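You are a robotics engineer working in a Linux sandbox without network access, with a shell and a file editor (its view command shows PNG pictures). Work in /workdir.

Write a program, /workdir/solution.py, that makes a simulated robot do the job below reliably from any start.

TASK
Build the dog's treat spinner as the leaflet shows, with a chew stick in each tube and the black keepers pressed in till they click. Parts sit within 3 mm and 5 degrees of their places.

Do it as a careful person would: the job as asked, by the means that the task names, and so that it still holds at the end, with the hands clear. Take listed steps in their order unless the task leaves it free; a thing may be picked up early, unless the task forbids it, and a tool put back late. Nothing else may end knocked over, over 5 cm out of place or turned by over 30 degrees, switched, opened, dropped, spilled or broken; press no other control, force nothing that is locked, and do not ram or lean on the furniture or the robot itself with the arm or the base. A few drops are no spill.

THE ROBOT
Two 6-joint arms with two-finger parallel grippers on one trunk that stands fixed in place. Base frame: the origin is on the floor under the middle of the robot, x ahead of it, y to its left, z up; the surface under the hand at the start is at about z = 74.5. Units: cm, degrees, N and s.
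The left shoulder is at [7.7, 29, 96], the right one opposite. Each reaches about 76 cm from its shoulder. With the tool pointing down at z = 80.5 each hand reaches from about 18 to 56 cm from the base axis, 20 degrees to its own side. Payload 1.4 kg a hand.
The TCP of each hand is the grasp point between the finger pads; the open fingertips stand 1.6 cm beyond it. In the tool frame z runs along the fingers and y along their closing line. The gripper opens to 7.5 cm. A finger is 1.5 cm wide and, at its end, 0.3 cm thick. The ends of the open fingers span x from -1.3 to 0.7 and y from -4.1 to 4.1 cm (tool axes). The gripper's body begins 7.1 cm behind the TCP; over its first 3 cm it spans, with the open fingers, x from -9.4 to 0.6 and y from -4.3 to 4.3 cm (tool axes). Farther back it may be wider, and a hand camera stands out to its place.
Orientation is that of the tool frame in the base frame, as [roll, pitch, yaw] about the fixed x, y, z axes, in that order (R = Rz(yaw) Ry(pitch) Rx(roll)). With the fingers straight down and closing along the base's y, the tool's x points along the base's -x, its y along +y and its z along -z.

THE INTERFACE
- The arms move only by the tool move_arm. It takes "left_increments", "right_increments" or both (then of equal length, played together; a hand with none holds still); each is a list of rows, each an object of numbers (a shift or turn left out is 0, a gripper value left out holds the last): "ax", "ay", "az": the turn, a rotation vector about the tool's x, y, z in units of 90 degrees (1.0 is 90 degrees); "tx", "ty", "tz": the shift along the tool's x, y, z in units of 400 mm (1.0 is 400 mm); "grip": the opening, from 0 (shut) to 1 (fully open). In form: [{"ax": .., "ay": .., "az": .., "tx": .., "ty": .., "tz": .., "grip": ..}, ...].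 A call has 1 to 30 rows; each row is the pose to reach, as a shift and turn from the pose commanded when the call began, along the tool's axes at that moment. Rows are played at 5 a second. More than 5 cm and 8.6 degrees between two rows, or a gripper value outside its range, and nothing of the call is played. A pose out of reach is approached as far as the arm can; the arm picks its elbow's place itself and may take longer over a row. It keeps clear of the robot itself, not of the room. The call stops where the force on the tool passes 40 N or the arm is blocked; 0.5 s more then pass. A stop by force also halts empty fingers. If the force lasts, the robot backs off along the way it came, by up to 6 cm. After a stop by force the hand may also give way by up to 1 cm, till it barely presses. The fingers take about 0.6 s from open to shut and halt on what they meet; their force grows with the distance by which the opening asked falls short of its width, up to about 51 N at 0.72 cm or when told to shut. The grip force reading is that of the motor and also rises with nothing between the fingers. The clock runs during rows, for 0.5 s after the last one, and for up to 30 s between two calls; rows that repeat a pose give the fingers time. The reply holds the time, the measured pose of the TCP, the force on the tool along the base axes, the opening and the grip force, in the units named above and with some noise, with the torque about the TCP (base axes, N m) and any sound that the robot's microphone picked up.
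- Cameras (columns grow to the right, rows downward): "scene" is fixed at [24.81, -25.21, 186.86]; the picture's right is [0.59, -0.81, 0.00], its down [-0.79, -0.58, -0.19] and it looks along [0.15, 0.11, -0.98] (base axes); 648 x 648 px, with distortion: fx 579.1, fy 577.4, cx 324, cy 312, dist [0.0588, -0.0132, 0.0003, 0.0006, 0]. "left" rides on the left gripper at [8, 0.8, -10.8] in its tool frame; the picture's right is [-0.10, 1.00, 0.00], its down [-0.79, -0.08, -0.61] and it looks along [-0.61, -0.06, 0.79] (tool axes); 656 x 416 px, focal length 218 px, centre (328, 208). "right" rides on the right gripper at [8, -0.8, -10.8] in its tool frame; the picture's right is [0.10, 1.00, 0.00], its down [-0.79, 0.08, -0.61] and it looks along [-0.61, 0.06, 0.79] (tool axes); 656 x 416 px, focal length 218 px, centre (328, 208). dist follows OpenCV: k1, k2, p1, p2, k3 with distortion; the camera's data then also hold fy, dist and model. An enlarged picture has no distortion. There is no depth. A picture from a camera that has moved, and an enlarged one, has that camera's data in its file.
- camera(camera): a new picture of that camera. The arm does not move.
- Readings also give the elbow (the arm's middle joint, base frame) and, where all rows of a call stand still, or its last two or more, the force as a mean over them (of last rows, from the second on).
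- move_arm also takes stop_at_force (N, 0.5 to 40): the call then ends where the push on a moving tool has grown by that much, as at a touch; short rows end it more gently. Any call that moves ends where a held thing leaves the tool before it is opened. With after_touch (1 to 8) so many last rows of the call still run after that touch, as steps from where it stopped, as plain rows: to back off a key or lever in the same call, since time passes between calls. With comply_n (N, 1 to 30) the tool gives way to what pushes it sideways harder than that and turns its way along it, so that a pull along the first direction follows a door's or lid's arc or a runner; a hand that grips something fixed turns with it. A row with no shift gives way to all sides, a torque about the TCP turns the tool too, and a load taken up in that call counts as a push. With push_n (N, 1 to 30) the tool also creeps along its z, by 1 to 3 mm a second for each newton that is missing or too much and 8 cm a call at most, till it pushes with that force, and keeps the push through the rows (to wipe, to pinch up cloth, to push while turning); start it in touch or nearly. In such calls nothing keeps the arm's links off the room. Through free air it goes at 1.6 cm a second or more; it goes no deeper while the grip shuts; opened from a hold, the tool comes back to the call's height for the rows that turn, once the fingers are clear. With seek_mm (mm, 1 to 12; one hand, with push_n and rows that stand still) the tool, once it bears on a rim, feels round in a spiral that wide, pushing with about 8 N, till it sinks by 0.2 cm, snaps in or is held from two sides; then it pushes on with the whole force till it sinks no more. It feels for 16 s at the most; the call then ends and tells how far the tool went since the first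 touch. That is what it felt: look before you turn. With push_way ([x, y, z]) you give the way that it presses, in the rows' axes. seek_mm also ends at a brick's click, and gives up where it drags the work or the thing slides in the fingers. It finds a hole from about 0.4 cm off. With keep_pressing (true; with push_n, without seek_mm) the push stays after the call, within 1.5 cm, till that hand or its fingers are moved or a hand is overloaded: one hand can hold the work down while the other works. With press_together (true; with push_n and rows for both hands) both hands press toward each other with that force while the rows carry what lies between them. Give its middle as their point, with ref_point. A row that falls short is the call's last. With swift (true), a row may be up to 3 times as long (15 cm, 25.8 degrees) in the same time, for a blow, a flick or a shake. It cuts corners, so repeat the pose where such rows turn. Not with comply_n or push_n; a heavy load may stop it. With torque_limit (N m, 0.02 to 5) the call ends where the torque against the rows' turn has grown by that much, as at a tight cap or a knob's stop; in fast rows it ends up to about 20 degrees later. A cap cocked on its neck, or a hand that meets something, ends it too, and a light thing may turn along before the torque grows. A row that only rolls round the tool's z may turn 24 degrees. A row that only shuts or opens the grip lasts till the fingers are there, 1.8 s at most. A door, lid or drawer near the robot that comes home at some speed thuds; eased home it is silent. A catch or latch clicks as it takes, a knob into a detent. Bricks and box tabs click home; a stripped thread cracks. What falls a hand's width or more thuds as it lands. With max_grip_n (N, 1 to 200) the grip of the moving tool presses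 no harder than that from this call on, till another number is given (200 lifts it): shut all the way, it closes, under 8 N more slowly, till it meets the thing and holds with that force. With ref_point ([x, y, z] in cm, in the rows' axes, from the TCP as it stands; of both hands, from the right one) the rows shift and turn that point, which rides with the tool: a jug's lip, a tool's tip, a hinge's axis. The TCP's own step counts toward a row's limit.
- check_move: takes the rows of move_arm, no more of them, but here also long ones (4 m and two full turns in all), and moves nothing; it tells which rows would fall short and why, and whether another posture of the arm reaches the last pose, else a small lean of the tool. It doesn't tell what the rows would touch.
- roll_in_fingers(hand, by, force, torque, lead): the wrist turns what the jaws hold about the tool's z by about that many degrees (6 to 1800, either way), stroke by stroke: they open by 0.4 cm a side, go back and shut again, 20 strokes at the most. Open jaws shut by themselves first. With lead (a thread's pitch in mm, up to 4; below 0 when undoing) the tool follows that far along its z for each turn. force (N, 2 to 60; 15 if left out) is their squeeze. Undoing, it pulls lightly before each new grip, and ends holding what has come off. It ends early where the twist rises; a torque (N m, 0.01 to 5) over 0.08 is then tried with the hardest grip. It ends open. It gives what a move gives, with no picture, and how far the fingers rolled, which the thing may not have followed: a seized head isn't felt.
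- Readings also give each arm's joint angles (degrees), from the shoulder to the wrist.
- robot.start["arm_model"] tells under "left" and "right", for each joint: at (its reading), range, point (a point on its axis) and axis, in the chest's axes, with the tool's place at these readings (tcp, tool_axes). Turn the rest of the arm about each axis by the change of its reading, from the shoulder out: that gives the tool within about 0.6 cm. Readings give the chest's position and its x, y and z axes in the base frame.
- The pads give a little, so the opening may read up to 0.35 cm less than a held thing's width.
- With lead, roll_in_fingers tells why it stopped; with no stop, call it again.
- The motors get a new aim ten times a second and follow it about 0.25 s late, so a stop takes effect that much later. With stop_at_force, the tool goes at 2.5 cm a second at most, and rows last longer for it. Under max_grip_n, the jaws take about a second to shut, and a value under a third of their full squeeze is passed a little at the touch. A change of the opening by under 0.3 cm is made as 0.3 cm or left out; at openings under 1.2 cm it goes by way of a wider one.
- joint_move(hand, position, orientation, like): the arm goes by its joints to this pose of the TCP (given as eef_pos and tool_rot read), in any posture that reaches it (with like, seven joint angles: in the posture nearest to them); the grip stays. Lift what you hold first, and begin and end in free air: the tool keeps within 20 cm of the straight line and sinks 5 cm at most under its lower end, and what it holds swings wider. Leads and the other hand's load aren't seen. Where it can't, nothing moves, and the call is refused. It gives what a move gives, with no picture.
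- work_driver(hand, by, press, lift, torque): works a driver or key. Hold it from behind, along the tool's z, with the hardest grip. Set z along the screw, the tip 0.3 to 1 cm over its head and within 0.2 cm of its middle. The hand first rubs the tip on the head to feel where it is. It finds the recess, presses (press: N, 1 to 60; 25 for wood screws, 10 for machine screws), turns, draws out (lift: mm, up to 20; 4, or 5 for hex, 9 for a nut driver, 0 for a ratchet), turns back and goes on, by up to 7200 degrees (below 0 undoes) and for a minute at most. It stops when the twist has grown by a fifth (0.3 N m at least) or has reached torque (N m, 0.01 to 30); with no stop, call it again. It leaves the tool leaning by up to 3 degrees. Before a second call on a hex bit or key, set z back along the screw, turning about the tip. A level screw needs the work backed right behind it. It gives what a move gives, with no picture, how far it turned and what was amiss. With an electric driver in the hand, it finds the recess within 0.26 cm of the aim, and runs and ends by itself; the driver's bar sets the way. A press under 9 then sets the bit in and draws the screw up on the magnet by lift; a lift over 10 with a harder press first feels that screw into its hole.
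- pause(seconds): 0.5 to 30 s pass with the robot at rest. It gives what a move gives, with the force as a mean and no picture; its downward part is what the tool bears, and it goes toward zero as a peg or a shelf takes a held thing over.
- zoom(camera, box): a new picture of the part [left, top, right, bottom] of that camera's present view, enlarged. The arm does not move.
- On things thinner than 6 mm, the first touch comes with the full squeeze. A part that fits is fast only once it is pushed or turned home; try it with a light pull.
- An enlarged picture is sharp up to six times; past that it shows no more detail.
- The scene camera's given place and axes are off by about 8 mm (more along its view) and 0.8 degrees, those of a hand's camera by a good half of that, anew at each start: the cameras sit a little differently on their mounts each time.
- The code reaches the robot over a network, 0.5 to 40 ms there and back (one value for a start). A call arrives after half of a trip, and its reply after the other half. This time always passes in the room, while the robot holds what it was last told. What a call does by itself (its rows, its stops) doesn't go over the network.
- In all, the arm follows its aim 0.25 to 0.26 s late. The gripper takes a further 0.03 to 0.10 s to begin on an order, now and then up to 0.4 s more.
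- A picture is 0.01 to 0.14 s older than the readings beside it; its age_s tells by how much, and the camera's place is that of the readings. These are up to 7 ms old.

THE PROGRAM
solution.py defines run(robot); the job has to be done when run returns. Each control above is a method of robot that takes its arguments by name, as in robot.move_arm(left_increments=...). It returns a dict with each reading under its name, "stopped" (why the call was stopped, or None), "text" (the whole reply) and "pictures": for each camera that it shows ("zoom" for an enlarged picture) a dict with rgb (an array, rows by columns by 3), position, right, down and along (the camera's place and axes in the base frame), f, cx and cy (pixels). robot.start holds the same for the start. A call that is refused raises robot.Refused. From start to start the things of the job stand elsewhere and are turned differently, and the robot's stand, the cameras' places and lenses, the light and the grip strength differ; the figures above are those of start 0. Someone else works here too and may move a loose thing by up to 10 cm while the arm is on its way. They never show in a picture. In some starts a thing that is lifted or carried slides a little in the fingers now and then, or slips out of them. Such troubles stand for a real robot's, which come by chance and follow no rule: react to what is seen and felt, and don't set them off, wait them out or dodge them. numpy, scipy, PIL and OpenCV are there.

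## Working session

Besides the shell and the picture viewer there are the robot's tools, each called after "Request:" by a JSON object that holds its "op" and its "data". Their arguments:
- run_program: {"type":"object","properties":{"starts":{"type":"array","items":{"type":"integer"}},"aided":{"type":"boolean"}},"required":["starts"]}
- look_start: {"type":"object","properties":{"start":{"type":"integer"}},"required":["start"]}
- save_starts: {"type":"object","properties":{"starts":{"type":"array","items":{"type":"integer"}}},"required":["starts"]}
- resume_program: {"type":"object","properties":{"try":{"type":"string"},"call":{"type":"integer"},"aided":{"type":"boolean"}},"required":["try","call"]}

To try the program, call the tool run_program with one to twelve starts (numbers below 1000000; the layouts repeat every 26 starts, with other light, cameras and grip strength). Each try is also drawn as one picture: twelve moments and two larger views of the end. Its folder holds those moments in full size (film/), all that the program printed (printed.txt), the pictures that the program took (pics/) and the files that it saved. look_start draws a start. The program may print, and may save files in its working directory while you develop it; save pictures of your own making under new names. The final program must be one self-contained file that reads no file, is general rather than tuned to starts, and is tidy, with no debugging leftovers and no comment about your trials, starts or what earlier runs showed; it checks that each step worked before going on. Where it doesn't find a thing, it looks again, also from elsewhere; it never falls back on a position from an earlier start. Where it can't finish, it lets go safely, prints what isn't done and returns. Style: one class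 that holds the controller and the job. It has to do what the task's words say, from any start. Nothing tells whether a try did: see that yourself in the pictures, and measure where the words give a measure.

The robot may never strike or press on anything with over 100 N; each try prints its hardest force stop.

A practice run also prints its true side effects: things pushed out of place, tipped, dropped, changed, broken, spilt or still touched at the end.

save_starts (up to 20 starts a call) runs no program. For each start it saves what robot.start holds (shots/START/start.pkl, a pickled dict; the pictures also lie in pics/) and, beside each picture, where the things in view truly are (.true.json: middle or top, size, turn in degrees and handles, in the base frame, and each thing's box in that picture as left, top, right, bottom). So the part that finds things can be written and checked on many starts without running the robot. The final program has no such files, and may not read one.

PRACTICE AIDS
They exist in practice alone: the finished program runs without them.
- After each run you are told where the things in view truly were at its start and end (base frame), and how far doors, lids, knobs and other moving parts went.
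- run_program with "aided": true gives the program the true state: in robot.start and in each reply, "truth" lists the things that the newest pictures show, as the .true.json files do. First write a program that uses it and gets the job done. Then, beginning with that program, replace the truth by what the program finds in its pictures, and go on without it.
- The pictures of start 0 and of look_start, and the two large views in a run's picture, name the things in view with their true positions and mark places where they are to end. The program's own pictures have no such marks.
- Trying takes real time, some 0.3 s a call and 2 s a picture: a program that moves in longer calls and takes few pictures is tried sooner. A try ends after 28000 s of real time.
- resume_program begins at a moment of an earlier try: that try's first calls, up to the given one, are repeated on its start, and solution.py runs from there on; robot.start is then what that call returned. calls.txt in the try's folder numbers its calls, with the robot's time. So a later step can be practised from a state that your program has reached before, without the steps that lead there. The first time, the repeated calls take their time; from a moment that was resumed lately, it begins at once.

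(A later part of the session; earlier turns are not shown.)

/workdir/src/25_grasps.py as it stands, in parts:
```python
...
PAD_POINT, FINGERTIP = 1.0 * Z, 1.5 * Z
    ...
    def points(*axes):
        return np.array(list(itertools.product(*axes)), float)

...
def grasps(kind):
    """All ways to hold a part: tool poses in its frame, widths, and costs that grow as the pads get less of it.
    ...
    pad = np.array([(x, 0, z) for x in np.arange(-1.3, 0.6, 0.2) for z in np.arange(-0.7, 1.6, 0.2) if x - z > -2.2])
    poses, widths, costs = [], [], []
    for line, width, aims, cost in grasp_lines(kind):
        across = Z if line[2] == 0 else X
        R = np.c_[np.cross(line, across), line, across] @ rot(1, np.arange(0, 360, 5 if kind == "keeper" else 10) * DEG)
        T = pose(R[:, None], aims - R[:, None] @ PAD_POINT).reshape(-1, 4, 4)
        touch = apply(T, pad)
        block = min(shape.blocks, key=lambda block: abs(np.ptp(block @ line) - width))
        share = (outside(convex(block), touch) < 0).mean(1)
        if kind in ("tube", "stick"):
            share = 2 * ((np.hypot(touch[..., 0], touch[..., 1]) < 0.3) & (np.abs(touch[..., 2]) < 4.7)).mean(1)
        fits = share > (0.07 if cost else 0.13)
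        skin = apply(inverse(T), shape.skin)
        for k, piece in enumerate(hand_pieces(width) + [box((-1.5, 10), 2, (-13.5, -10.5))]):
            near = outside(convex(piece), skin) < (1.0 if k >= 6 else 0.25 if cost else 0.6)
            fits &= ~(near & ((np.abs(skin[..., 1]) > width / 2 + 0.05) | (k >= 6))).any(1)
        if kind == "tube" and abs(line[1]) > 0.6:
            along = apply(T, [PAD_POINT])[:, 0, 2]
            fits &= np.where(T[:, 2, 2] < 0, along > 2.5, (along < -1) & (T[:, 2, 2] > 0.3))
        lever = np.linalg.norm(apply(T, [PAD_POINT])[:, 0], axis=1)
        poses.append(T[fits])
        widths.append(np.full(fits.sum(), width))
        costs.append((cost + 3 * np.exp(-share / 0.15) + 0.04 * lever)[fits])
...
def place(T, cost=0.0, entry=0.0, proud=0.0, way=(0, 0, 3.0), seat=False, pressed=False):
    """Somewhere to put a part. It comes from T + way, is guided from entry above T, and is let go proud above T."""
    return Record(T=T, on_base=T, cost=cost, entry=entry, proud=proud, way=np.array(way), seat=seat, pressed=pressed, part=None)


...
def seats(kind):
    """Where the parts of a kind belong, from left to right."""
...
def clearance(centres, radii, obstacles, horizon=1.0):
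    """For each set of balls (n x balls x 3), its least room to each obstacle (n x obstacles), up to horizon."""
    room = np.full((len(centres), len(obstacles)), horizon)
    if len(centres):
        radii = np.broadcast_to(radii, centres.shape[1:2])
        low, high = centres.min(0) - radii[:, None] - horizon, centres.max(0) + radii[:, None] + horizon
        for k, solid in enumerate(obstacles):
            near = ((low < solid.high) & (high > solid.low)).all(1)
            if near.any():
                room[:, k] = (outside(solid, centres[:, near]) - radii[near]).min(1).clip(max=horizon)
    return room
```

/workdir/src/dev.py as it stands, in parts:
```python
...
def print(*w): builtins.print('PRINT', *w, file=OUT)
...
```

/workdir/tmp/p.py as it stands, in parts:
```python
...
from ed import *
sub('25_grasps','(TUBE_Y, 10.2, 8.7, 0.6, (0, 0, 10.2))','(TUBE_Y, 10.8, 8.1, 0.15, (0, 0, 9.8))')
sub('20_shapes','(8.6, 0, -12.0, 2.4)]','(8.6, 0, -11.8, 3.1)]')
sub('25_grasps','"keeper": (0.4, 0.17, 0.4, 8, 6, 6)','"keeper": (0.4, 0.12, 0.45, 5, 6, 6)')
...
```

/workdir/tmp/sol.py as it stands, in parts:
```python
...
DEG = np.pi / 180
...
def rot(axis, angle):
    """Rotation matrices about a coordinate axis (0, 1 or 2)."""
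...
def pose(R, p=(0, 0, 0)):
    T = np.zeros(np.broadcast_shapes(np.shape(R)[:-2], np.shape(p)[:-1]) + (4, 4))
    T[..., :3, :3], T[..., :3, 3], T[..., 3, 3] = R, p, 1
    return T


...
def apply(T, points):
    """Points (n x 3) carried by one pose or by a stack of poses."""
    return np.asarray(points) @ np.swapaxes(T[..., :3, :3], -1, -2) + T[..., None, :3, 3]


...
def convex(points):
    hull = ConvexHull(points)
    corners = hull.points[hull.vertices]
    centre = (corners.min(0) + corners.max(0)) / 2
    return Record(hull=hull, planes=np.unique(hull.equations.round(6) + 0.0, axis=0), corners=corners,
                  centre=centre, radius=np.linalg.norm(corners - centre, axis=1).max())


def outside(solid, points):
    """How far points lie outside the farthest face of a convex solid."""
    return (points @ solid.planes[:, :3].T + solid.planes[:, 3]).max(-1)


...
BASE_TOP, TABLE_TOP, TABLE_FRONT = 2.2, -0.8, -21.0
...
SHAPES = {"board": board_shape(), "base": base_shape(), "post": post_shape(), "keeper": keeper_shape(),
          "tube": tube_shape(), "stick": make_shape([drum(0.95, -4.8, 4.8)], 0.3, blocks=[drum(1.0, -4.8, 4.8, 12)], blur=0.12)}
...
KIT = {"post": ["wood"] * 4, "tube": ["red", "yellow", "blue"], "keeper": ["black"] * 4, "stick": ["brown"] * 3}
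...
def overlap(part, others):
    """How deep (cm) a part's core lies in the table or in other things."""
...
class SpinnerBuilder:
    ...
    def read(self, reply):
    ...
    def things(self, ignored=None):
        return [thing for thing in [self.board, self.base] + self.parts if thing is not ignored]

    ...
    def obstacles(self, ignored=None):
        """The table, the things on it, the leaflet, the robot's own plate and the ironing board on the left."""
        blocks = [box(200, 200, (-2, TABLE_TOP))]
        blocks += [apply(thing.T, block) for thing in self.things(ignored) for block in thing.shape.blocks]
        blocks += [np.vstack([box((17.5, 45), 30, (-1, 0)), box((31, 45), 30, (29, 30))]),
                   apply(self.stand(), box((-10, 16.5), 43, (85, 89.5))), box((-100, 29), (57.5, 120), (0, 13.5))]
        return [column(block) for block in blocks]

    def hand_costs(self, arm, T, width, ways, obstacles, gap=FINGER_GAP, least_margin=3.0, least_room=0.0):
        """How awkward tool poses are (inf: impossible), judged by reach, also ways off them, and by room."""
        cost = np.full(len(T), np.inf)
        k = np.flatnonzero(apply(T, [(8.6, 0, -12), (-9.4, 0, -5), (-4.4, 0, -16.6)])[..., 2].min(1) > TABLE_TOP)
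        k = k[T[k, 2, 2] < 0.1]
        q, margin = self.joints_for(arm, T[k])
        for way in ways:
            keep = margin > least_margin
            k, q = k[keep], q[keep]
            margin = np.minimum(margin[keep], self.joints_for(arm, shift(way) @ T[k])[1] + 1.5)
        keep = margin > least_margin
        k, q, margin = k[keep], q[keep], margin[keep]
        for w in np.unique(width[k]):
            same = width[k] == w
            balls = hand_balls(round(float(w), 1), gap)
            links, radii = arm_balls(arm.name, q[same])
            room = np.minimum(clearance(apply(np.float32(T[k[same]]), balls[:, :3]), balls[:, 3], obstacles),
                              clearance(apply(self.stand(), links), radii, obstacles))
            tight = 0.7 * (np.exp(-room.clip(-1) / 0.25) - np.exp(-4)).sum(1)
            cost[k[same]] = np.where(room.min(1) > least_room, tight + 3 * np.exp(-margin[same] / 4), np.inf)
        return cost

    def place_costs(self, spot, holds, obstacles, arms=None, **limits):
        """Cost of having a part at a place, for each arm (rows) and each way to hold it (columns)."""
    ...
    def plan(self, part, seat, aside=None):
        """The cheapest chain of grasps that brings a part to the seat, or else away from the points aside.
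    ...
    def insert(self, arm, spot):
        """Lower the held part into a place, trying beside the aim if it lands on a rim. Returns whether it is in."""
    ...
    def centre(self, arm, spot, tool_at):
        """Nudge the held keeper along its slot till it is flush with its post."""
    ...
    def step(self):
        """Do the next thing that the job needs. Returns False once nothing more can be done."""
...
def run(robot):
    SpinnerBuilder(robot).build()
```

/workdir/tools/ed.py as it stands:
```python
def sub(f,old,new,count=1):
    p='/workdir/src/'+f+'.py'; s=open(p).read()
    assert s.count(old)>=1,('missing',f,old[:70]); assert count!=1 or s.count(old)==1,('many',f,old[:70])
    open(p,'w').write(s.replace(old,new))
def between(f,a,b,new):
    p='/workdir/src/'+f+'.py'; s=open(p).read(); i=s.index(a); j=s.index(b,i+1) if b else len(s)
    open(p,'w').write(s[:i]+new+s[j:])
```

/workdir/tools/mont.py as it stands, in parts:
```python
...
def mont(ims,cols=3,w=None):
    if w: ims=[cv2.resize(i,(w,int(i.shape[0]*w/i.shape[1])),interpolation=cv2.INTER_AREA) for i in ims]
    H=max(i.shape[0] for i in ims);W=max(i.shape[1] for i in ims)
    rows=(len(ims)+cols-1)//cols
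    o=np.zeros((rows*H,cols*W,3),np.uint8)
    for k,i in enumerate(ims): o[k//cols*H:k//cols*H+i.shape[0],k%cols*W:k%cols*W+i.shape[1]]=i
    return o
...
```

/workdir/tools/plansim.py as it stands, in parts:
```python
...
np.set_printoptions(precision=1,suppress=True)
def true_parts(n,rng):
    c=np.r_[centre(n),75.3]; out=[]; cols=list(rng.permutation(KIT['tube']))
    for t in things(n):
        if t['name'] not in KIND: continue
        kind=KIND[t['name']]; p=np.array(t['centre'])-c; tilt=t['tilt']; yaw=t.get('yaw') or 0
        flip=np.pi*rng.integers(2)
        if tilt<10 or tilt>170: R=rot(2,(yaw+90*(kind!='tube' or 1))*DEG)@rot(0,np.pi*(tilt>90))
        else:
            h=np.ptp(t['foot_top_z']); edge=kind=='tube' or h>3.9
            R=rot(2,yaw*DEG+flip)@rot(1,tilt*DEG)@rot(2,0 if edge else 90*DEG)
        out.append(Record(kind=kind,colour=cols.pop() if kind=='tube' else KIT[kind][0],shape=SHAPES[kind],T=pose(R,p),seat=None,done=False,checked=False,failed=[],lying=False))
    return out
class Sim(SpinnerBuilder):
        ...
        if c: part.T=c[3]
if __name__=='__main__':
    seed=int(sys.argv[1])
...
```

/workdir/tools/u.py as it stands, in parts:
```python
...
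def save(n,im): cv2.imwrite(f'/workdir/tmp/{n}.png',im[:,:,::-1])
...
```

```bash
cd /workdir && cat > tmp/prof.py <<'E'
import sys; sys.path.insert(0,'/workdir/tools')
from plansim import *
import cProfile,pstats
s=Sim(1,0)
def f():
    for _ in range(16): s.step()
cProfile.run('f()','tmp/prof.out'); print(s.log)
pstats.Stats('tmp/prof.out').sort_stats('tottime').print_stats(10)
pstats.Stats('tmp/prof.out').sort_stats('cumtime').print_stats(16)
E
python3 tmp/prof.py | grep -v '^$' | cut -c1-150
```

```text
['p5.', 'p9.', 'p9>', 'p5.', 'p9>', 'p4.', 't9>', 't4.', 't5.', 't4.', 'k11>', 'k6.', 'k18>', 'k14.', 'k16>', 'k11.']
Sun Jan  3 11:24:16 2027    tmp/prof.out
         9683152 function calls (9683118 primitive calls) in 83.214 seconds
   Ordered by: internal time
   List reduced from 236 to 10 due to restriction <10>
   ncalls  tottime  percall  cumtime  percall filename:lineno(function)
  1634716   35.508    0.000   35.508    0.000 {method 'reduce' of 'numpy.ufunc' objects}
    19726   10.997    0.001   56.952    0.003 /workdir/tmp/sol.py:458(clearance)
   106675   10.714    0.000   40.305    0.000 /workdir/tmp/sol.py:109(outside)
    47084    5.477    0.000    5.679    0.000 /workdir/tmp/sol.py:51(apply)
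    13510    2.391    0.000    4.125    0.000 /workdir/tmp/sol.py:264(solve_arm)
     3434    1.842    0.001   78.266    0.023 /workdir/tmp/sol.py:1320(place_costs)
     6749    1.723    0.000   76.171    0.011 /workdir/tmp/sol.py:1298(hand_costs)
    96352    1.179    0.000    1.342    0.000 /workdir/tmp/sol.py:24(rot)
   166160    1.063    0.000    2.368    0.000 /workdir/tmp/sol.py:36(pose)
    13510    0.981    0.000    7.420    0.001 /workdir/tmp/sol.py:888(joints_for)
Sun Jan  3 11:24:16 2027    tmp/prof.out
         9683152 function calls (9683118 primitive calls) in 83.214 seconds
   Ordered by: cumulative time
   List reduced from 236 to 16 due to restriction <16>
   ncalls  tottime  percall  cumtime  percall filename:lineno(function)
        1    0.000    0.000   83.214   83.214 {built-in method builtins.exec}
        1    0.000    0.000   83.214   83.214 <string>:1(<module>)
        1    0.000    0.000   83.214   83.214 /workdir/tmp/prof.py:5(f)
       16    0.001    0.000   83.214    5.201 /workdir/tmp/sol.py:1711(step)
       16    0.009    0.001   83.210    5.201 /workdir/tmp/sol.py:1691(fetch)
       35    0.798    0.023   82.865    2.368 /workdir/tmp/sol.py:1380(plan)
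     3434    1.842    0.001   78.266    0.023 /workdir/tmp/sol.py:1320(place_costs)
     3280    0.068    0.000   77.612    0.024 /workdir/tmp/sol.py:1394(costs)
     6749    1.723    0.000   76.171    0.011 /workdir/tmp/sol.py:1298(hand_costs)
    19726   10.997    0.001   56.952    0.003 /workdir/tmp/sol.py:458(clearance)
   106675   10.714    0.000   40.305    0.000 /workdir/tmp/sol.py:109(outside)
  1634716   35.508    0.000   35.508    0.000 {method 'reduce' of 'numpy.ufunc' objects}
   133717    0.142    0.000   29.868    0.000 {method 'max' of 'numpy.ndarray' objects}
    13510    0.981    0.000    7.420    0.001 /workdir/tmp/sol.py:888(joints_for)
    47084    5.477    0.000    5.679    0.000 /workdir/tmp/sol.py:51(apply)
```

```bash
cd /workdir && python3 - <<'E'
import sys; sys.path.insert(0,'tools')
from ed import *
sub('20_shapes','''    return (points @ solid.planes[:, :3].T + solid.planes[:, 3]).max(-1)''','''    return (solid.planes[:, :3] @ points.reshape(-1, 3).T + solid.planes[:, 3:]).max(0).reshape(points.shape[:-1])''')
sub('70_plan','''        k = np.flatnonzero(apply(T, [(8.6, 0, -12), (-9.4, 0, -5), (-4.4, 0, -16.6)])[..., 2].min(1) > TABLE_TOP)
        k = k[T[k, 2, 2] < 0.1]
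''','''        extremes = np.array([(8.6, 0, -12, 2.7), (-9.4, 0, -5, 0), (-4.4, 0, -16.6, 4.2)])
        lowest = (extremes[:, :3] @ T[:, 2, :3].T - extremes[:, 3:]).min(0) + T[:, 2, 3]
        k = np.flatnonzero((lowest > TABLE_TOP) & (T[:, 2, 2] < 0.1))
''')
E
python3 tmp/prof.py | grep -v '^$' | cut -c1-150 | head -18
```

```text
['p5.', 'p9.', 'p9>', 'p5.', 'p9>', 'p4.', 't9>', 't4.', 't5.', 't4.', 'k11>', 'k6.', 'k18>', 'k14.', 'k16>', 'k11.']
Sun Jan  3 11:25:01 2027    tmp/prof.out
         9420397 function calls (9420363 primitive calls) in 38.220 seconds
   Ordered by: internal time
   List reduced from 236 to 10 due to restriction <10>
   ncalls  tottime  percall  cumtime  percall filename:lineno(function)
    18642    7.311    0.000   19.700    0.001 /workdir/tmp/sol.py:458(clearance)
  1541422    5.387    0.000    5.387    0.000 {method 'reduce' of 'numpy.ufunc' objects}
    98510    3.873    0.000    7.410    0.000 /workdir/tmp/sol.py:109(outside)
    38167    2.700    0.000    2.810    0.000 /workdir/tmp/sol.py:51(apply)
   225539    2.622    0.000    2.622    0.000 {method 'reshape' of 'numpy.ndarray' objects}
    13510    1.959    0.000    3.380    0.000 /workdir/tmp/sol.py:264(solve_arm)
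     3434    1.578    0.000   34.920    0.010 /workdir/tmp/sol.py:1321(place_costs)
     6749    1.469    0.000   33.130    0.005 /workdir/tmp/sol.py:1298(hand_costs)
    92558    0.925    0.000    1.044    0.000 /workdir/tmp/sol.py:24(rot)
   161282    0.875    0.000    1.861    0.000 /workdir/tmp/sol.py:36(pose)
Sun Jan  3 11:25:01 2027    tmp/prof.out
         9420397 function calls (9420363 primitive calls) in 38.220 seconds
```

```bash
cd /workdir && python3 - <<'E'
import sys; sys.path.insert(0,'tools')
from ed import *
sub('20_shapes','''    return (solid.planes[:, :3] @ points.reshape(-1, 3).T + solid.planes[:, 3:]).max(0).reshape(points.shape[:-1])''','''    return (solid.planes[:, :3] @ points.T + solid.planes[:, 3:]).max(0)''')
sub('20_shapes','How far points lie outside','How far points (n x 3) lie outside')
between('25_grasps','    if len(centres):','    return room','''    if room.size:
        xyz, radii = np.ascontiguousarray(centres.T, np.float32), np.broadcast_to(np.float32(radii), centres.shape[1:2])
        low, high = xyz.min(2) - radii - horizon, xyz.max(2) + radii + horizon
        bounds = np.array([(solid.low, solid.high) for solid in obstacles])[..., None]
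        near = ((high > bounds[:, 0]) & (low < bounds[:, 1])).all(1)
        for k in np.flatnonzero(near.any(1)):
            gaps = outside(obstacles[k], xyz.compress(near[k], 1).reshape(3, -1).T).reshape(-1, len(centres))
            room[:, k] = (gaps - radii[near[k], None]).min(0).clip(max=horizon)
''')
sub('25_grasps','share = (outside(convex(block), touch) < 0).mean(1)','share = (outside(convex(block), np.vstack(touch)) < 0).reshape(len(T), -1).mean(1)')
sub('25_grasps','near = outside(convex(piece), skin) < (','near = outside(convex(piece), np.vstack(skin)).reshape(len(T), -1) < (')
E
grep -n "outside(" src/*.py | cut -c1-170; python3 tmp/prof.py | grep -v '^$' | cut -c1-150 | head -14
```

```text
src/20_shapes.py:21:def outside(solid, points):
src/20_shapes.py:59:            covered |= outside(other, probes) < 0
src/20_shapes.py:67:    core = thinned(core[np.min([outside(solid, core) for solid in solids], 0) < -0.2], 4 * step)
src/25_grasps.py:54:        share = (outside(convex(block), np.vstack(touch)) < 0).reshape(len(T), -1).mean(1)
src/25_grasps.py:60:            near = outside(convex(piece), np.vstack(skin)).reshape(len(T), -1) < (1.0 if k >= 6 else 0.25 if cost else 0.6)
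src/25_grasps.py:123:            gaps = outside(obstacles[k], xyz.compress(near[k], 1).reshape(3, -1).T).reshape(-1, len(centres))
src/35_spot.py:86:            total[k[outside(solid, points[k]) < -0.15], EDGE_BINS:] = -1
src/35_spot.py:128:            local = local[outside(hollow, local) > 0.1]
src/35_spot.py:129:        depth = max([depth] + [-outside(solid, local).min(initial=1) for solid in other.shape.solids])Traceback (most recent call last):
  File "/workdir/tmp/prof.py", line 2, in <module>
    from plansim import *
  File "/workdir/tools/plansim.py", line 3, in <module>
    from core import *
  File "/workdir/tools/core.py", line 8, in <module>
    from sol import *
  File "/workdir/tmp/sol.py", line 240, in <module>
    SHAPES = {"board": board_shape(), "base": base_shape(), "post": post_shape(), "keeper": keeper_shape(),
                       ~~~~~~~~~~~^^
  File "/workdir/tmp/sol.py", line 207, in board_shape
    return plank_shape(boxes + [drum(1.65, 0, 2.0) + cup for cup in CUPS], holes, (),
                       boxes + [drum(1.7, 0, 2.0, 8) + cup for cup in CUPS], [drum(1.1, 0, 2.0) + cup for cup in CUPS])
  File "/workdir/tmp/sol.py", line 199, in plank_shape
    shape = make_shape(pieces, 0.4, [*holes, *marks], blocks or pieces, hollows)
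  File "/workdir/tmp/sol.py", line 147, in make_shape
    covered |= outside(other, probes) < 0
               ~~~~~~~^^^^^^^^^^^^^^^
  File "/workdir/tmp/sol.py", line 111, in outside
    return (solid.planes[:, :3] @ points.T + solid.planes[:, 3:]).max(0)
            ~~~~~~~~~~~~~~~~~~~~^~~~~~~~~~
ValueError: matmul: Input operand 1 has a mismatch in its core dimension 0, with gufunc signature (n?,k),(k,m?)->(n?,m?) (size 1168 is different from 3)
```

```bash
cd /workdir && python3 - <<'E'
import sys; sys.path.insert(0,'tools')
from ed import *
sub('20_shapes','''    return (solid.planes[:, :3] @ points.T + solid.planes[:, 3:]).max(0)''','''    return (solid.planes[:, :3] @ points.reshape(-1, 3).T + solid.planes[:, 3:]).max(0).reshape(points.shape[:-1])''')
sub('20_shapes','How far points (n x 3) lie outside','How far points lie outside')
sub('25_grasps','share = (outside(convex(block), np.vstack(touch)) < 0).reshape(len(T), -1).mean(1)','share = (outside(convex(block), touch) < 0).mean(1)')
sub('25_grasps','near = outside(convex(piece), np.vstack(skin)).reshape(len(T), -1) < (','near = outside(convex(piece), skin) < (')
E
python3 tmp/prof.py | grep -v '^$' | cut -c1-150 | head -14;  (timeout 500 python3 tools/plansim.py 0 2 3 4 5 6 7 8 9 10 11 12 > tmp/ps1.txt 2>&1 &  timeout 500 python3 tools/plansim.py 0 17 18 19 20 21 22 23 24 25 > tmp/ps2.txt 2>&1; wait); cat tmp/ps1.txt tmp/ps2.txt
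```

```text
['p5.', 'p9.', 'p9>', 'p5.', 'p9>', 'p4.', 't9>', 't4.', 't5.', 't4.', 'k11>', 'k6.', 'k18>', 'k14.', 'k16>', 'k11.']
Sun Jan  3 11:25:44 2027    tmp/prof.out
         6489047 function calls (6489013 primitive calls) in 29.184 seconds
   Ordered by: internal time
   List reduced from 237 to 10 due to restriction <10>
   ncalls  tottime  percall  cumtime  percall filename:lineno(function)
   352982    3.114    0.000    3.114    0.000 {method 'reduce' of 'numpy.ufunc' objects}
    38155    2.979    0.000    3.089    0.000 /workdir/tmp/sol.py:51(apply)
    98488    2.901    0.000    3.953    0.000 /workdir/tmp/sol.py:109(outside)
    13506    2.102    0.000    3.624    0.000 /workdir/tmp/sol.py:264(solve_arm)
    18636    2.038    0.000    9.467    0.001 /workdir/tmp/sol.py:458(clearance)
     3434    1.737    0.001   25.766    0.008 /workdir/tmp/sol.py:1322(place_costs)
     6747    1.512    0.000   23.794    0.004 /workdir/tmp/sol.py:1299(hand_costs)
    92527    0.970    0.000    1.090    0.000 /workdir/tmp/sol.py:24(rot)
2 [60.7  2.5] 14 left 0 p26>p21.p29>p17>p8.[PUSH post[-16.   35.9   1.6]][PUSH post[ 3.9 38.9  0.9]]p12>p5.[PUSH post[-13.   35.9   1.6]][PUSH post[-13.1  37.3   1.6]][PUSH post[-12.6  35.9   1.6]][PUSH post[-12.7  37.3   1.6]]k5>[PUSH post[-12.2  35.9   1.6]]p25>p4.t14>t10.t24>t20.t20.k38.k43>k39.k20>k15>k9.k18>k13>k8.s21.s27.s21. 108s
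3 [45.7  7.5] 14 left 0 p4.p9>p5.p9>p4.k5>[PUSH post[ 0.1 29.6  2.1]][PUSH post[ 2.4 35.1  2.1]][PUSH post[ 2.3 36.5  2.1]][PUSH post[ 1.4 39.2  2.1]]p7.t9.t5.t4.k7.k16>k11.k16>k11.k12.s5.s6.s6. 65s
4 [45.7  2.5] 14 left 11 p9>p5.p14>p9>p4.[PUSH post[-17.2  13.7   0.9]][PUSH post[-17.6   6.3   0.8]]p20.[STUCK post[-11.2  13.7   0.9]][STUCK post[-11.2  13.7   0.9]][STUCK post[-11.2  13.7   0.9]][STUCK post[-11.2  13.7   0.9]][STUCK post[-11.2  13.7   0.9]][STUCK post[-11.2  13.7   0.9]][STUCK post[-11.2  13.7   0.9]][STUCK post[-11.2  13.7   0.9]] 196s
5 [50.7 -2.5] 14 left 0 p4.p4.p5.p9>p5.t9>t4.t5.t4.k7.k15>k7.k17>k13.k11.s11.s6.s6. 41s
17 [50.7 -7.5] 14 left 0 p9>p4.p8.p10>p4.[PUSH post[-16.   22.9   1.6]]p22.t5.t4.t4.k7.k21>k17>k6.k15>k8.k11>k7.s6.s5.s6. 53s
18 [50.7 -2.5] 14 left 0 p9>p5.p10>p4.p10>p5.k5>[PUSH post[-12.5  15.    2.1]][PUSH post[-11.3  17.8   2.1]][PUSH post[-11.9  15.2   2.1]]p8.t6.t9>t5.t4.k11>k7.k8.k18>k13.[PUSH keeper[-7.6 36.4  0.9]]k11>k7.s11.s6.s6. 58s
19 [60.7 -2.5] 14 left 5 p28>p24.p26.p17>p7.p15>p11>p5.t20.t20.t10.k43>k39.k14>k8.[PUSH keeper[ 5.7 29.6  0.9]][PUSH keeper[-17.7  21.    0.7]][PUSH keeper[-15.4  15.5   0.7]][PUSH keeper[ 1.6 29.5  0.9]][PUSH keeper[ 1.6 32.5  0.9]][PUSH keeper[-12.6  15.4   0.7]][PUSH keeper[-13.    9.5   0.7]][PUSH keeper[-0.5 34.7  0.9]][PUSH keeper[-0.4 31.7  0.9]][PUSH keeper[-12.8  10.9   0.7]] 386s
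```

```bash
cd /workdir && cat > tools/top.py <<'E'
import sys; sys.path.insert(0,'/workdir/tools')
from plansim import *
COL={'wood':(220,180,120),'black':(40,40,40),'red':(220,30,30),'yellow':(230,200,0),'blue':(30,60,200),'brown':(130,60,20)}
def top(b,k=4.2,label=''):
    im=np.full((int(46*k),int(120*k),3),235,np.uint8)
    def px(P): return np.int32(np.c_[(60-P[:,1])*k,(22-P[:,0])*k]*16)
    items=[]
    for t in b.things():
        for s in t.shape.solids:
            P=apply(t.T,s.corners); items.append((P[:,2].max(),P,COL.get(getattr(t,'colour',''),(140,150,170) if P[:,2].max()<.1 else (190,150,110))))
    for z,P,c in sorted(items,key=lambda i:i[0]):
        h=cv2.convexHull(px(P)); cv2.fillConvexPoly(im,h,c,cv2.LINE_AA,4); cv2.polylines(im,[h],True,(0,0,0),1,cv2.LINE_AA,4)
    for p in b.parts:
        if p.kind!='stick': cv2.putText(im,'%.1f'%apply(p.T,p.shape.corners)[:,2].max(),tuple(px(p.T[None,:3,3])[0]//16+[2,-4]),0,0.35,(200,0,120),1,cv2.LINE_AA)
    cv2.putText(im,label,(3,14),0,0.5,(0,0,0),1)
    return im
if __name__=='__main__':
    save('a',mont([top(Sim(n,0),label=f'{n} {centre(n)}') for n in map(int,sys.argv[1:])],3,504))
E
python3 tools/top.py $(seq 0 25)
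```

```text
(no output)
```

View /workdir/tmp/a.png

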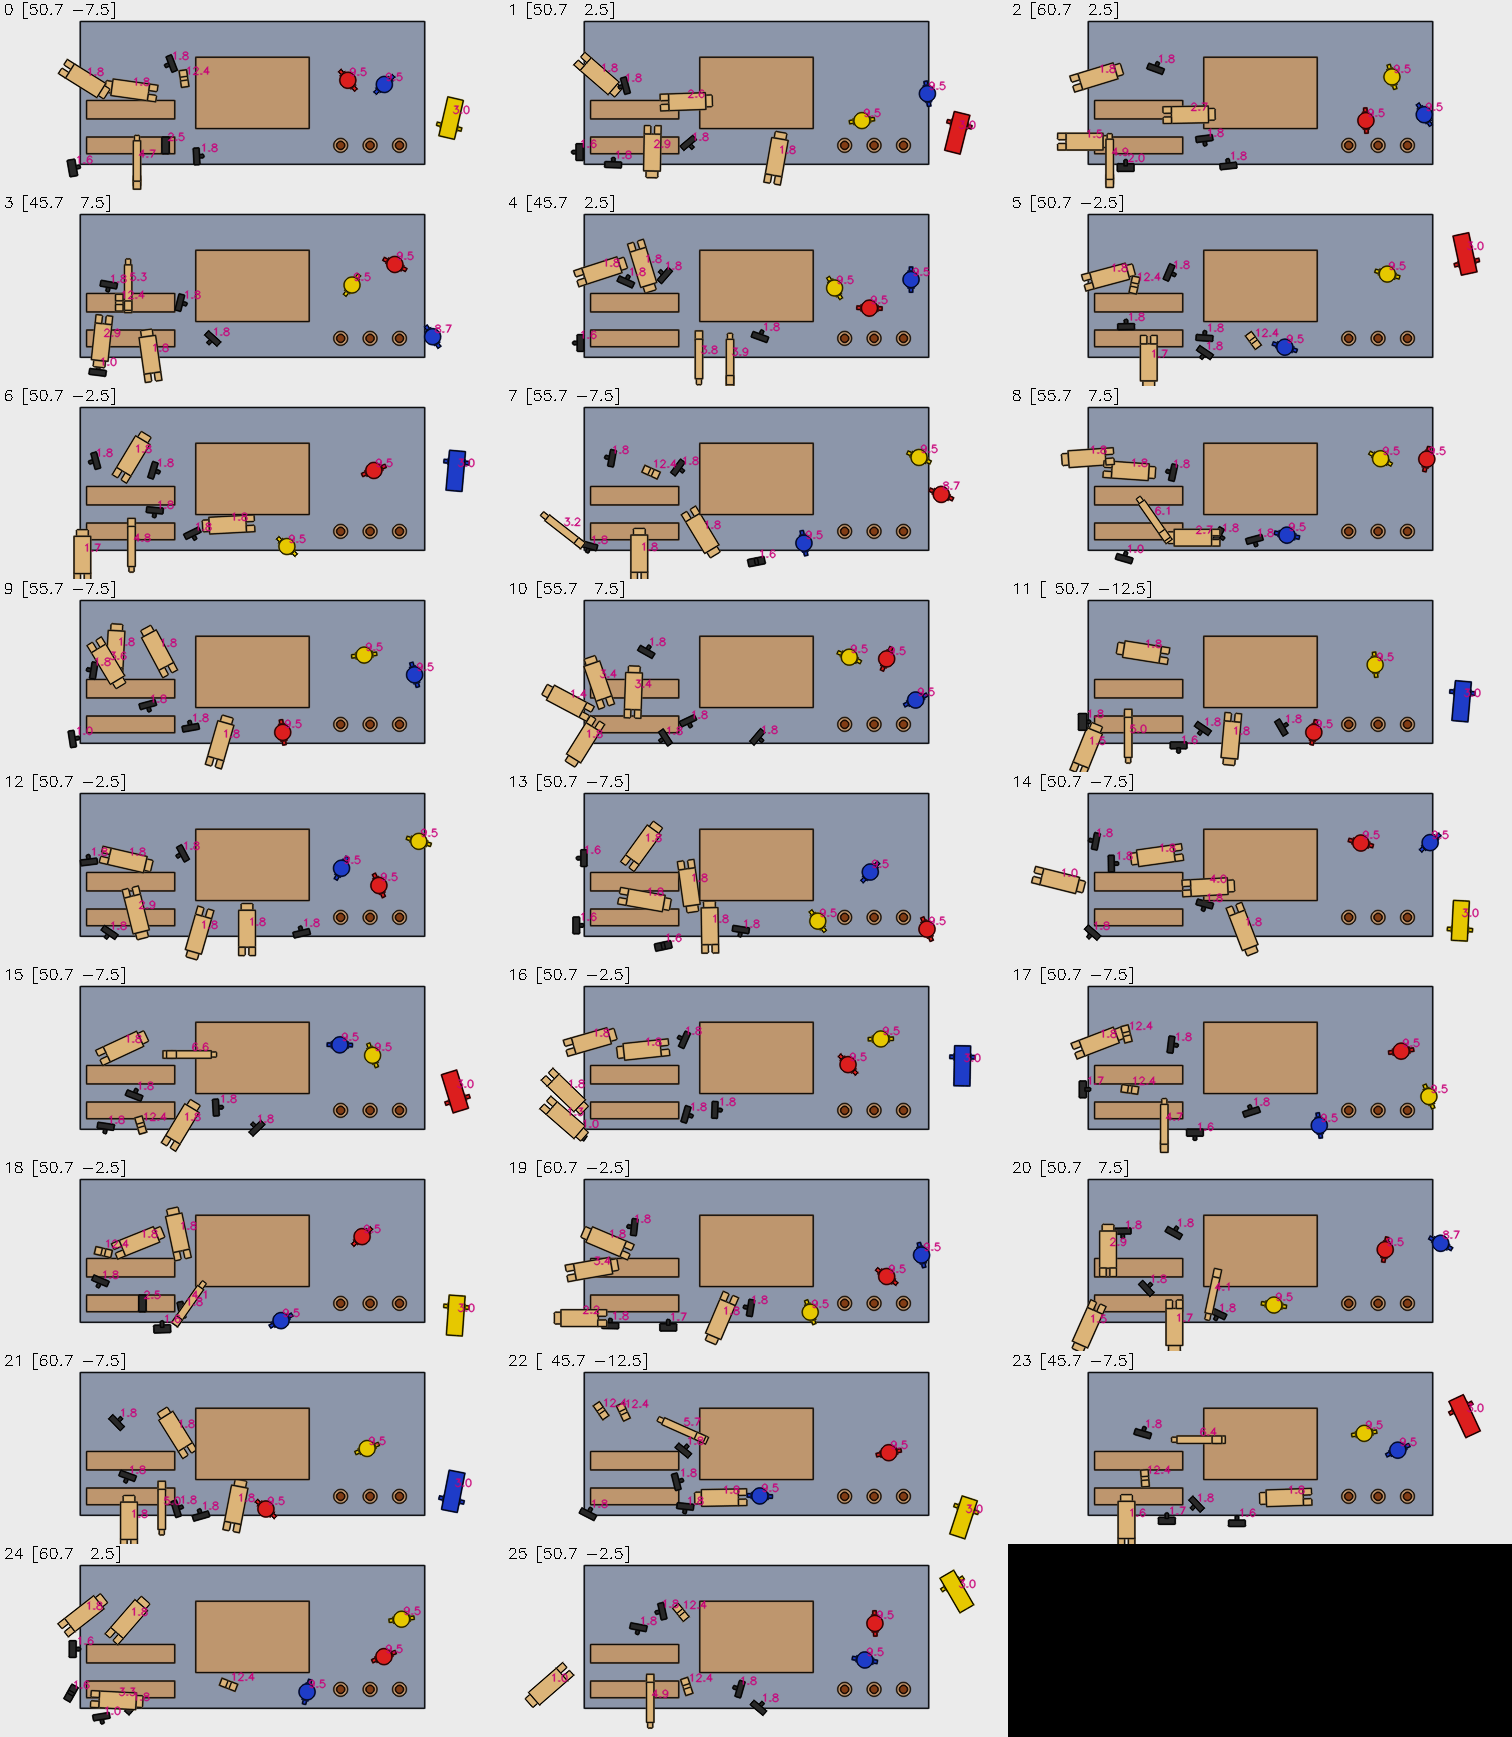

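```bash
cd /workdir && python3 - <<'E'
s=open('tools/plansim.py').read()
s=s.replace('''edge=kind=='tube' or h>3.9
            R=rot(2,yaw*DEG+flip)@rot(1,tilt*DEG)@rot(2,0 if edge else 90*DEG)''','''RR=[rot(2,yaw*DEG+f)@rot(1,tilt*DEG)@rot(2,a*DEG) for a in range(0,180,3) for f in (flip,flip+np.pi)]
            def bad(R): return abs(np.ptp(SHAPES[kind].corners@R[2])-h)+max(0,overlap(Record(shape=SHAPES[kind],T=pose(R,p)),FIX)+0.2)+0.1*min(abs(R[2,0]),abs(R[2,1]))+0.01*abs(R[2,1 if kind=='tube' else 0])
            R=min(RR,key=bad)''').replace("def true_parts","FIX=[Record(shape=SHAPES[k],T=np.eye(4)) for k in ('board','base')]\ndef true_parts")
s=s.replace("np.ptp(SHAPES[kind].corners@R[2])","np.abs(R[2])@np.ptp(SHAPES[kind].corners,axis=0)")
open('tools/plansim.py','w').write(s)
E
cat > tmp/here.py <<'E'
import sys; sys.path.insert(0,'/workdir/tools')
from plansim import *
for n in map(int,sys.argv[1:]):
    b=Sim(n,0); out=[]
    for p in b.parts:
        if p.kind=='stick': continue
        others=b.parts; b.parts=[q for q in others if q is p or q.kind=='stick' or (q.kind!='post')]
        h=np.isfinite(b.place_costs(place(p.T,way=(0,0,3.5)),grasps(p.kind),b.obstacles(p))).sum()
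        c=[b.plan(p,s) for s in b.seats[p.kind][::3 if p.kind!='tube' else 1]] if p.kind=='post' and abs(p.T[2,0])>.3 else []
        if h==0 or c: out.append(f'{p.kind}{p.T[:3,3]}up{p.T[2,:3]}h{h}{[x and int(x.cost) for x in c]}')
        b.parts=others
    print(n,centre(n),*out)
E
python3 tmp/here.py $(seq 0 25) | tr -s ' '
```

```text
0 [50.7 -7.5]
1 [50.7 2.5] post[-2.1 16.7 1.7]up[0.5 0.9 0. ]h40[9, 5]
2 [60.7 2.5] post[ 3.9 38.9 0.9]up[-0. 1. 0.]h0[] post[-11.6 42.1 0.6]up[0.3 1. 0. ]h62[11, 26] post[-5.2 17. 1.8]up[-0.5 0.8 0. ]h0[None, None]
3 [45.7 7.5]
4 [45.7 2.5]
5 [50.7 -2.5]
6 [50.7 -2.5] post[-10.9 5.7 0.9]up[-0. 1. 0.]h0[]
7 [55.7 -7.5] keeper[ 5. 34.9 0.9]up[-0. 1. 0.]h0[] keeper[ 2.4 18.3 0.9]up[-0. 1. 0.]h0[] post[-12.1 46.2 1.2]up[-1. 0. 0.]h69[None, None]
8 [55.7 7.5] post[ 5. 41.1 0.9]up[-0. 1. 0.]h0[]
9 [55.7 -7.5] keeper[ 0.4 38.3 0.9]up[-0. 1. 0.]h0[]
10 [55.7 7.5] keeper[-12.1 16.1 0.9]up[-0. 1. 0.]h0[] keeper[-15.9 22.1 0.9]up[-0. 1. 0.]h0[]
11 [ 50.7 -12.5]
12 [50.7 -2.5]
13 [50.7 -7.5] post[-8.4 26.6 0.9]up[-0. 1. 0.]h0[]
14 [50.7 -7.5] keeper[ 0.3 35. 0.9]up[-0. 1. 0.]h0[]
15 [50.7 -7.5]
16 [50.7 -2.5] post[-8.2 45.4 0.9]up[0.5 0.9 0. ]h55[5, 9]
17 [50.7 -7.5]
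18 [50.7 -2.5] post[-12.5 15. 2.1]up[-0.7 0.7 0. ]h155[14, 10]
19 [60.7 -2.5] keeper[ 5.7 29.6 0.9]up[-0. 1. 0.]h0[]
20 [50.7 7.5] keeper[-8.6 26.8 0.9]up[-0. 1. 0.]h0[] post[ 0.1 36.3 1.8]up[-0.4 0.9 0. ]h50[9, 9] post[-18.1 41.1 0.6]up[-0.3 1. 0. ]h153[4, 9] post[-10.4 11.4 2.1]up[1. 0.1 0. ]h47[26, 21]
21 [60.7 -7.5] keeper[-8.1 29.9 0.9]up[-0. 1. 0.]h0[]
22 [ 45.7 -12.5] keeper[-8.9 18.6 0.9]up[-0. 1. 0.]h0[]
23 [45.7 -7.5]
24 [60.7 2.5] keeper[-2.9 42.3 0.6]up[0.3 1. 0.2]h0[] post[ 5.4 40.2 0.9]up[-0. 1. 0.]h0[]
25 [50.7 -2.5]
```

```bash
cd /workdir && cat > tmp/seatsfar.py <<'E'
import sys; sys.path.insert(0,'/workdir/tools')
from plansim import *
for n in map(int,sys.argv[1:]):
    b=Sim(n,0); P=b.parts; b.parts=[p for p in P if p.kind=='stick']; print(n,centre(n))
    for kind in KIT:
        holds=grasps(kind)
        for phase in (0,1):
          for seat,p in zip(b.seats[kind],[p for p in P if p.kind==kind]):
            if phase==1 or kind=='keeper':
                c=b.place_costs(seat,holds,b.obstacles(p))+holds.cost; a,k=np.unravel_index(c.argmin(),c.shape)
                print('  ',kind,phase,seat.T[1,3].round(1),np.isfinite(c).sum(1),'best %.1f'%c.min(),'LR'[a],'w',holds.width[k],'z',holds.T[k,:3,2].round(2).tolist(),'x',holds.T[k,:3,0],apply(holds.T[k],[PAD_POINT])[0],'ws',set(holds.width[np.isfinite(c).any(0)].tolist()))
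          if phase==0:
           for seat,p in zip(b.seats[kind],[p for p in P if p.kind==kind]):
            p.T=seat.T; p.seat=seat
            if kind!='stick': b.parts.append(p)
E
python3 tmp/seatsfar.py 19 21 7| tr -s ' '
```

```text
19 [60.7 -2.5]
 post 1 9.3 [63 24] best 0.7 L w 1.8 z [0.5, 0.0, -0.87] x [-0.9 0. -0.5] [-1. 0. 0.] ws {1.8, 4.0, 4.4}
 post 1 3.1 [37 34] best 3.3 L w 1.8 z [0.64, 0.0, -0.77] x [-0.8 0. -0.6] [-1. 0. 0.] ws {1.8, 4.4}
 post 1 -3.1 [27 43] best 1.6 R w 1.8 z [0.5, 0.0, -0.87] x [-0.9 0. -0.5] [-1. 0. 0.] ws {1.8, 4.4}
 post 1 -9.3 [10 67] best 0.2 R w 1.8 z [0.5, 0.0, -0.87] x [-0.9 0. -0.5] [-1. 0. 1.5] ws {1.8, 4.4}
 tube 1 6.2 [3 1] best 15.9 L w 3.8 z [0.38, -0.66, -0.64] x [-0.3 0.6 -0.8] [0. 0. 4.] ws {3.8}
 tube 1 0.0 [2 2] best 15.9 R w 3.8 z [0.38, 0.66, -0.64] x [-0.3 -0.6 -0.8] [0. 0. 4.] ws {3.8}
 tube 1 -6.2 [0 5] best 6.2 R w 3.8 z [0.32, 0.56, -0.77] x [-0.4 -0.7 -0.6] [0. 0. 4.] ws {3.8}
 keeper 0 9.3 [31 0] best 3.8 L w 1.8 z [0.57, 0.0, -0.82] x [-0.8 0. -0.6] [-1.6 0. 1.1] ws {1.8, 4.0}
 keeper 0 3.1 [3 0] best 34.0 L w 4.0 z [0.0, -0.97, -0.26] x [ 0. 0.3 -1. ] [0. 0. 1.] ws {4.0}
 keeper 0 -3.1 [0 2] best 5.0 R w 1.8 z [0.57, 0.0, -0.82] x [-0.8 0. -0.6] [-1.6 0. 1.1] ws {1.8, 4.0}
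 keeper 0 -9.3 [0 1] best 3.4 R w 1.8 z [0.57, 0.0, -0.82] x [-0.8 0. -0.6] [-1.6 0. 1.1] ws {1.8}
 keeper 1 9.3 [31 0] best 3.8 L w 1.8 z [0.57, 0.0, -0.82] x [-0.8 0. -0.6] [-1.6 0. 1.1] ws {1.8, 4.0}
 keeper 1 3.1 [3 0] best 34.3 L w 4.0 z [0.0, -0.97, -0.26] x [ 0. 0.3 -1. ] [0. 0. 1.] ws {4.0}
 keeper 1 -3.1 [0 2] best 5.0 R w 1.8 z [0.57, 0.0, -0.82] x [-0.8 0. -0.6] [-1.6 0. 1.1] ws {1.8, 4.0}
 keeper 1 -9.3 [0 1] best 3.4 R w 1.8 z [0.57, 0.0, -0.82] x [-0.8 0. -0.6] [-1.6 0. 1.1] ws {1.8}
 stick 1 6.2 [27 16] best 17.1 L w 2.0 z [0.66, -0.38, -0.64] x [-0.6 0.3 -0.8] [0. 0. 4.2] ws {2.0}
 stick 1 0.0 [17 23] best 17.2 R w 2.0 z [0.66, 0.38, -0.64] x [-0.6 -0.3 -0.8] [0. 0. 4.2] ws {2.0}
 stick 1 -6.2 [12 30] best 17.0 R w 2.0 z [0.54, 0.54, -0.64] x [-0.5 -0.5 -0.8] [0. 0. 4.2] ws {2.0}
21 [60.7 -7.5]
 post 1 9.3 [59 33] best 3.3 L w 1.8 z [0.64, 0.0, -0.77] x [-0.8 0. -0.6] [-1. 0. 0.] ws {1.8, 4.0, 4.4}
 post 1 3.1 [29 41] best 3.2 R w 1.8 z [0.64, 0.0, -0.77] x [-0.8 0. -0.6] [-1. 0. 0.] ws {1.8, 4.4}
 post 1 -3.1 [16 49] best 0.3 R w 1.8 z [0.5, 0.0, -0.87] x [-0.9 0. -0.5] [-1. 0. 1.5] ws {1.8, 4.4}
 post 1 -9.3 [ 1 68] best 0.1 R w 1.8 z [0.5, 0.0, -0.87] x [-0.9 0. -0.5] [-1. 0. 1.5] ws {1.8, 4.4}
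 tube 1 6.2 [3 1] best 16.1 R w 3.8 z [0.38, 0.66, -0.64] x [-0.3 -0.6 -0.8] [0. 0. 4.] ws {3.8}
 tube 1 0.0 [0 4] best 6.5 R w 3.8 z [0.32, 0.56, -0.77] x [-0.4 -0.7 -0.6] [0. 0. 4.] ws {3.8}
 tube 1 -6.2 [0 5] best 6.0 R w 3.8 z [0.32, 0.56, -0.77] x [-0.4 -0.7 -0.6] [0. 0. 4.] ws {3.8}
 keeper 0 9.3 [40 0] best 32.8 L w 4.0 z [0.0, -0.97, -0.26] x [ 0. 0.3 -1. ] [0. 0.5 0.8] ws {4.0}
 keeper 0 3.1 [0 0] best inf L w 4.0 z [0.0, 0.0, 1.0] x [ 0. -1. 0.] [ 0. -0.5 0.2] ws set()
 keeper 0 -3.1 [0 1] best 4.2 R w 1.8 z [0.57, 0.0, -0.82] x [-0.8 0. -0.6] [-1.6 0. 1.1] ws {1.8}
 keeper 0 -9.3 [0 1] best 3.4 R w 1.8 z [0.57, 0.0, -0.82] x [-0.8 0. -0.6] [-1.6 0. 1.1] ws {1.8}
 keeper 1 9.3 [40 0] best 32.8 L w 4.0 z [0.0, -0.97, -0.26] x [ 0. 0.3 -1. ] [0. 0.5 0.8] ws {4.0}
 keeper 1 3.1 [0 0] best inf L w 4.0 z [0.0, 0.0, 1.0] x [ 0. -1. 0.] [ 0. -0.5 0.2] ws set()
 keeper 1 -3.1 [0 1] best 4.2 R w 1.8 z [0.57, 0.0, -0.82] x [-0.8 0. -0.6] [-1.6 0. 1.1] ws {1.8}
 keeper 1 -9.3 [0 1] best 3.4 R w 1.8 z [0.57, 0.0, -0.82] x [-0.8 0. -0.6] [-1.6 0. 1.1] ws {1.8}
 stick 1 6.2 [22 21] best 17.3 R w 2.0 z [0.66, 0.38, -0.64] x [-0.6 -0.3 -0.8] [0. 0. 4.2] ws {2.0}
 stick 1 0.0 [14 26] best 17.1 R w 2.0 z [0.54, 0.54, -0.64] x [-0.5 -0.5 -0.8] [0. 0. 4.2] ws {2.0}
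 stick 1 -6.2 [ 8 35] best 7.3 R w 2.0 z [0.62, 0.17, -0.77] x [-0.7 -0.2 -0.6] [0. 0. 4.2] ws {2.0}
7 [55.7 -7.5]
 post 1 9.3 [200 45] best 0.2 L w 1.8 z [0.5, 0.0, -0.87] x [-0.9 0. -0.5] [-1. 0. 1.5] ws {1.8, 4.0, 4.4}
 post 1 3.1 [49 55] best 0.1 R w 1.8 z [0.5, 0.0, -0.87] x [-0.9 0. -0.5] [-1. 0. 1.5] ws {1.8, 4.0, 4.4}
 post 1 -3.1 [29 87] best 0.1 R w 1.8 z [0.5, 0.0, -0.87] x [-0.9 0. -0.5] [0. 0. 1.5] ws {1.8, 4.4, 4.0}
 post 1 -9.3 [ 10 306] best 0.1 R w 1.8 z [0.5, 0.0, -0.87] x [-0.9 0. -0.5] [0. 0. 1.5] ws {1.8, 4.0, 4.4}
 tube 1 6.2 [9 3] best 5.6 L w 3.8 z [0.17, -0.62, -0.77] x [-0.2 0.7 -0.6] [0. 0. 3.] ws {3.8}
 tube 1 0.0 [ 5 13] best 1.5 R w 3.8 z [0.25, 0.43, -0.87] x [-0.4 -0.8 -0.5] [0. 0. 4.] ws {3.8}
 tube 1 -6.2 [ 1 18] best 0.9 R w 3.8 z [0.13, 0.48, -0.87] x [-0.2 -0.8 -0.5] [0. 0. 3.] ws {3.8}
 keeper 0 9.3 [125 1] best 2.3 L w 4.0 z [-0.0, -0.64, -0.77] x [-0. -0.8 0.6] [-0. -0.2 1. ] ws {1.8, 4.0}
 keeper 0 3.1 [31 1] best 4.0 R w 1.8 z [0.57, 0.0, -0.82] x [-0.8 0. -0.6] [-1.6 0. 1.1] ws {1.8, 4.0}
 keeper 0 -3.1 [ 0 54] best 4.0 R w 1.8 z [0.57, 0.0, -0.82] x [-0.8 0. -0.6] [-1.6 0. 1.1] ws {1.8, 4.0}
 keeper 0 -9.3 [ 0 114] best 2.0 R w 4.0 z [0.0, 0.57, -0.82] x [0. 0.8 0.6] [0. 0.5 1. ] ws {1.8, 4.0}
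 keeper 1 9.3 [125 1] best 2.3 L w 4.0 z [-0.0, -0.64, -0.77] x [-0. -0.8 0.6] [-0. -0.2 1. ] ws {1.8, 4.0}
 keeper 1 3.1 [31 1] best 4.0 R w 1.8 z [0.57, 0.0, -0.82] x [-0.8 0. -0.6] [-1.6 0. 1.1] ws {1.8, 4.0}
 keeper 1 -3.1 [ 0 54] best 4.0 R w 1.8 z [0.57, 0.0, -0.82] x [-0.8 0. -0.6] [-1.6 0. 1.1] ws {1.8, 4.0}
 keeper 1 -9.3 [ 0 114] best 2.0 R w 4.0 z [0.0, 0.57, -0.82] x [0. 0.8 0.6] [0. 0.5 1. ] ws {1.8, 4.0}
 stick 1 6.2 [30 28] best 7.3 R w 2.0 z [0.56, 0.32, -0.77] x [-0.7 -0.4 -0.6] [0. 0. 4.2] ws {2.0}
 stick 1 0.0 [21 37] best 6.9 R w 2.0 z [0.45, 0.45, -0.77] x [-0.5 -0.5 -0.6] [0. 0. 4.2] ws {2.0}
 stick 1 -6.2 [12 46] best 2.0 R w 2.0 z [0.13, 0.48, -0.87] x [0.2 0.8 0.5] [0. 0. 4.2] ws {2.0}
```

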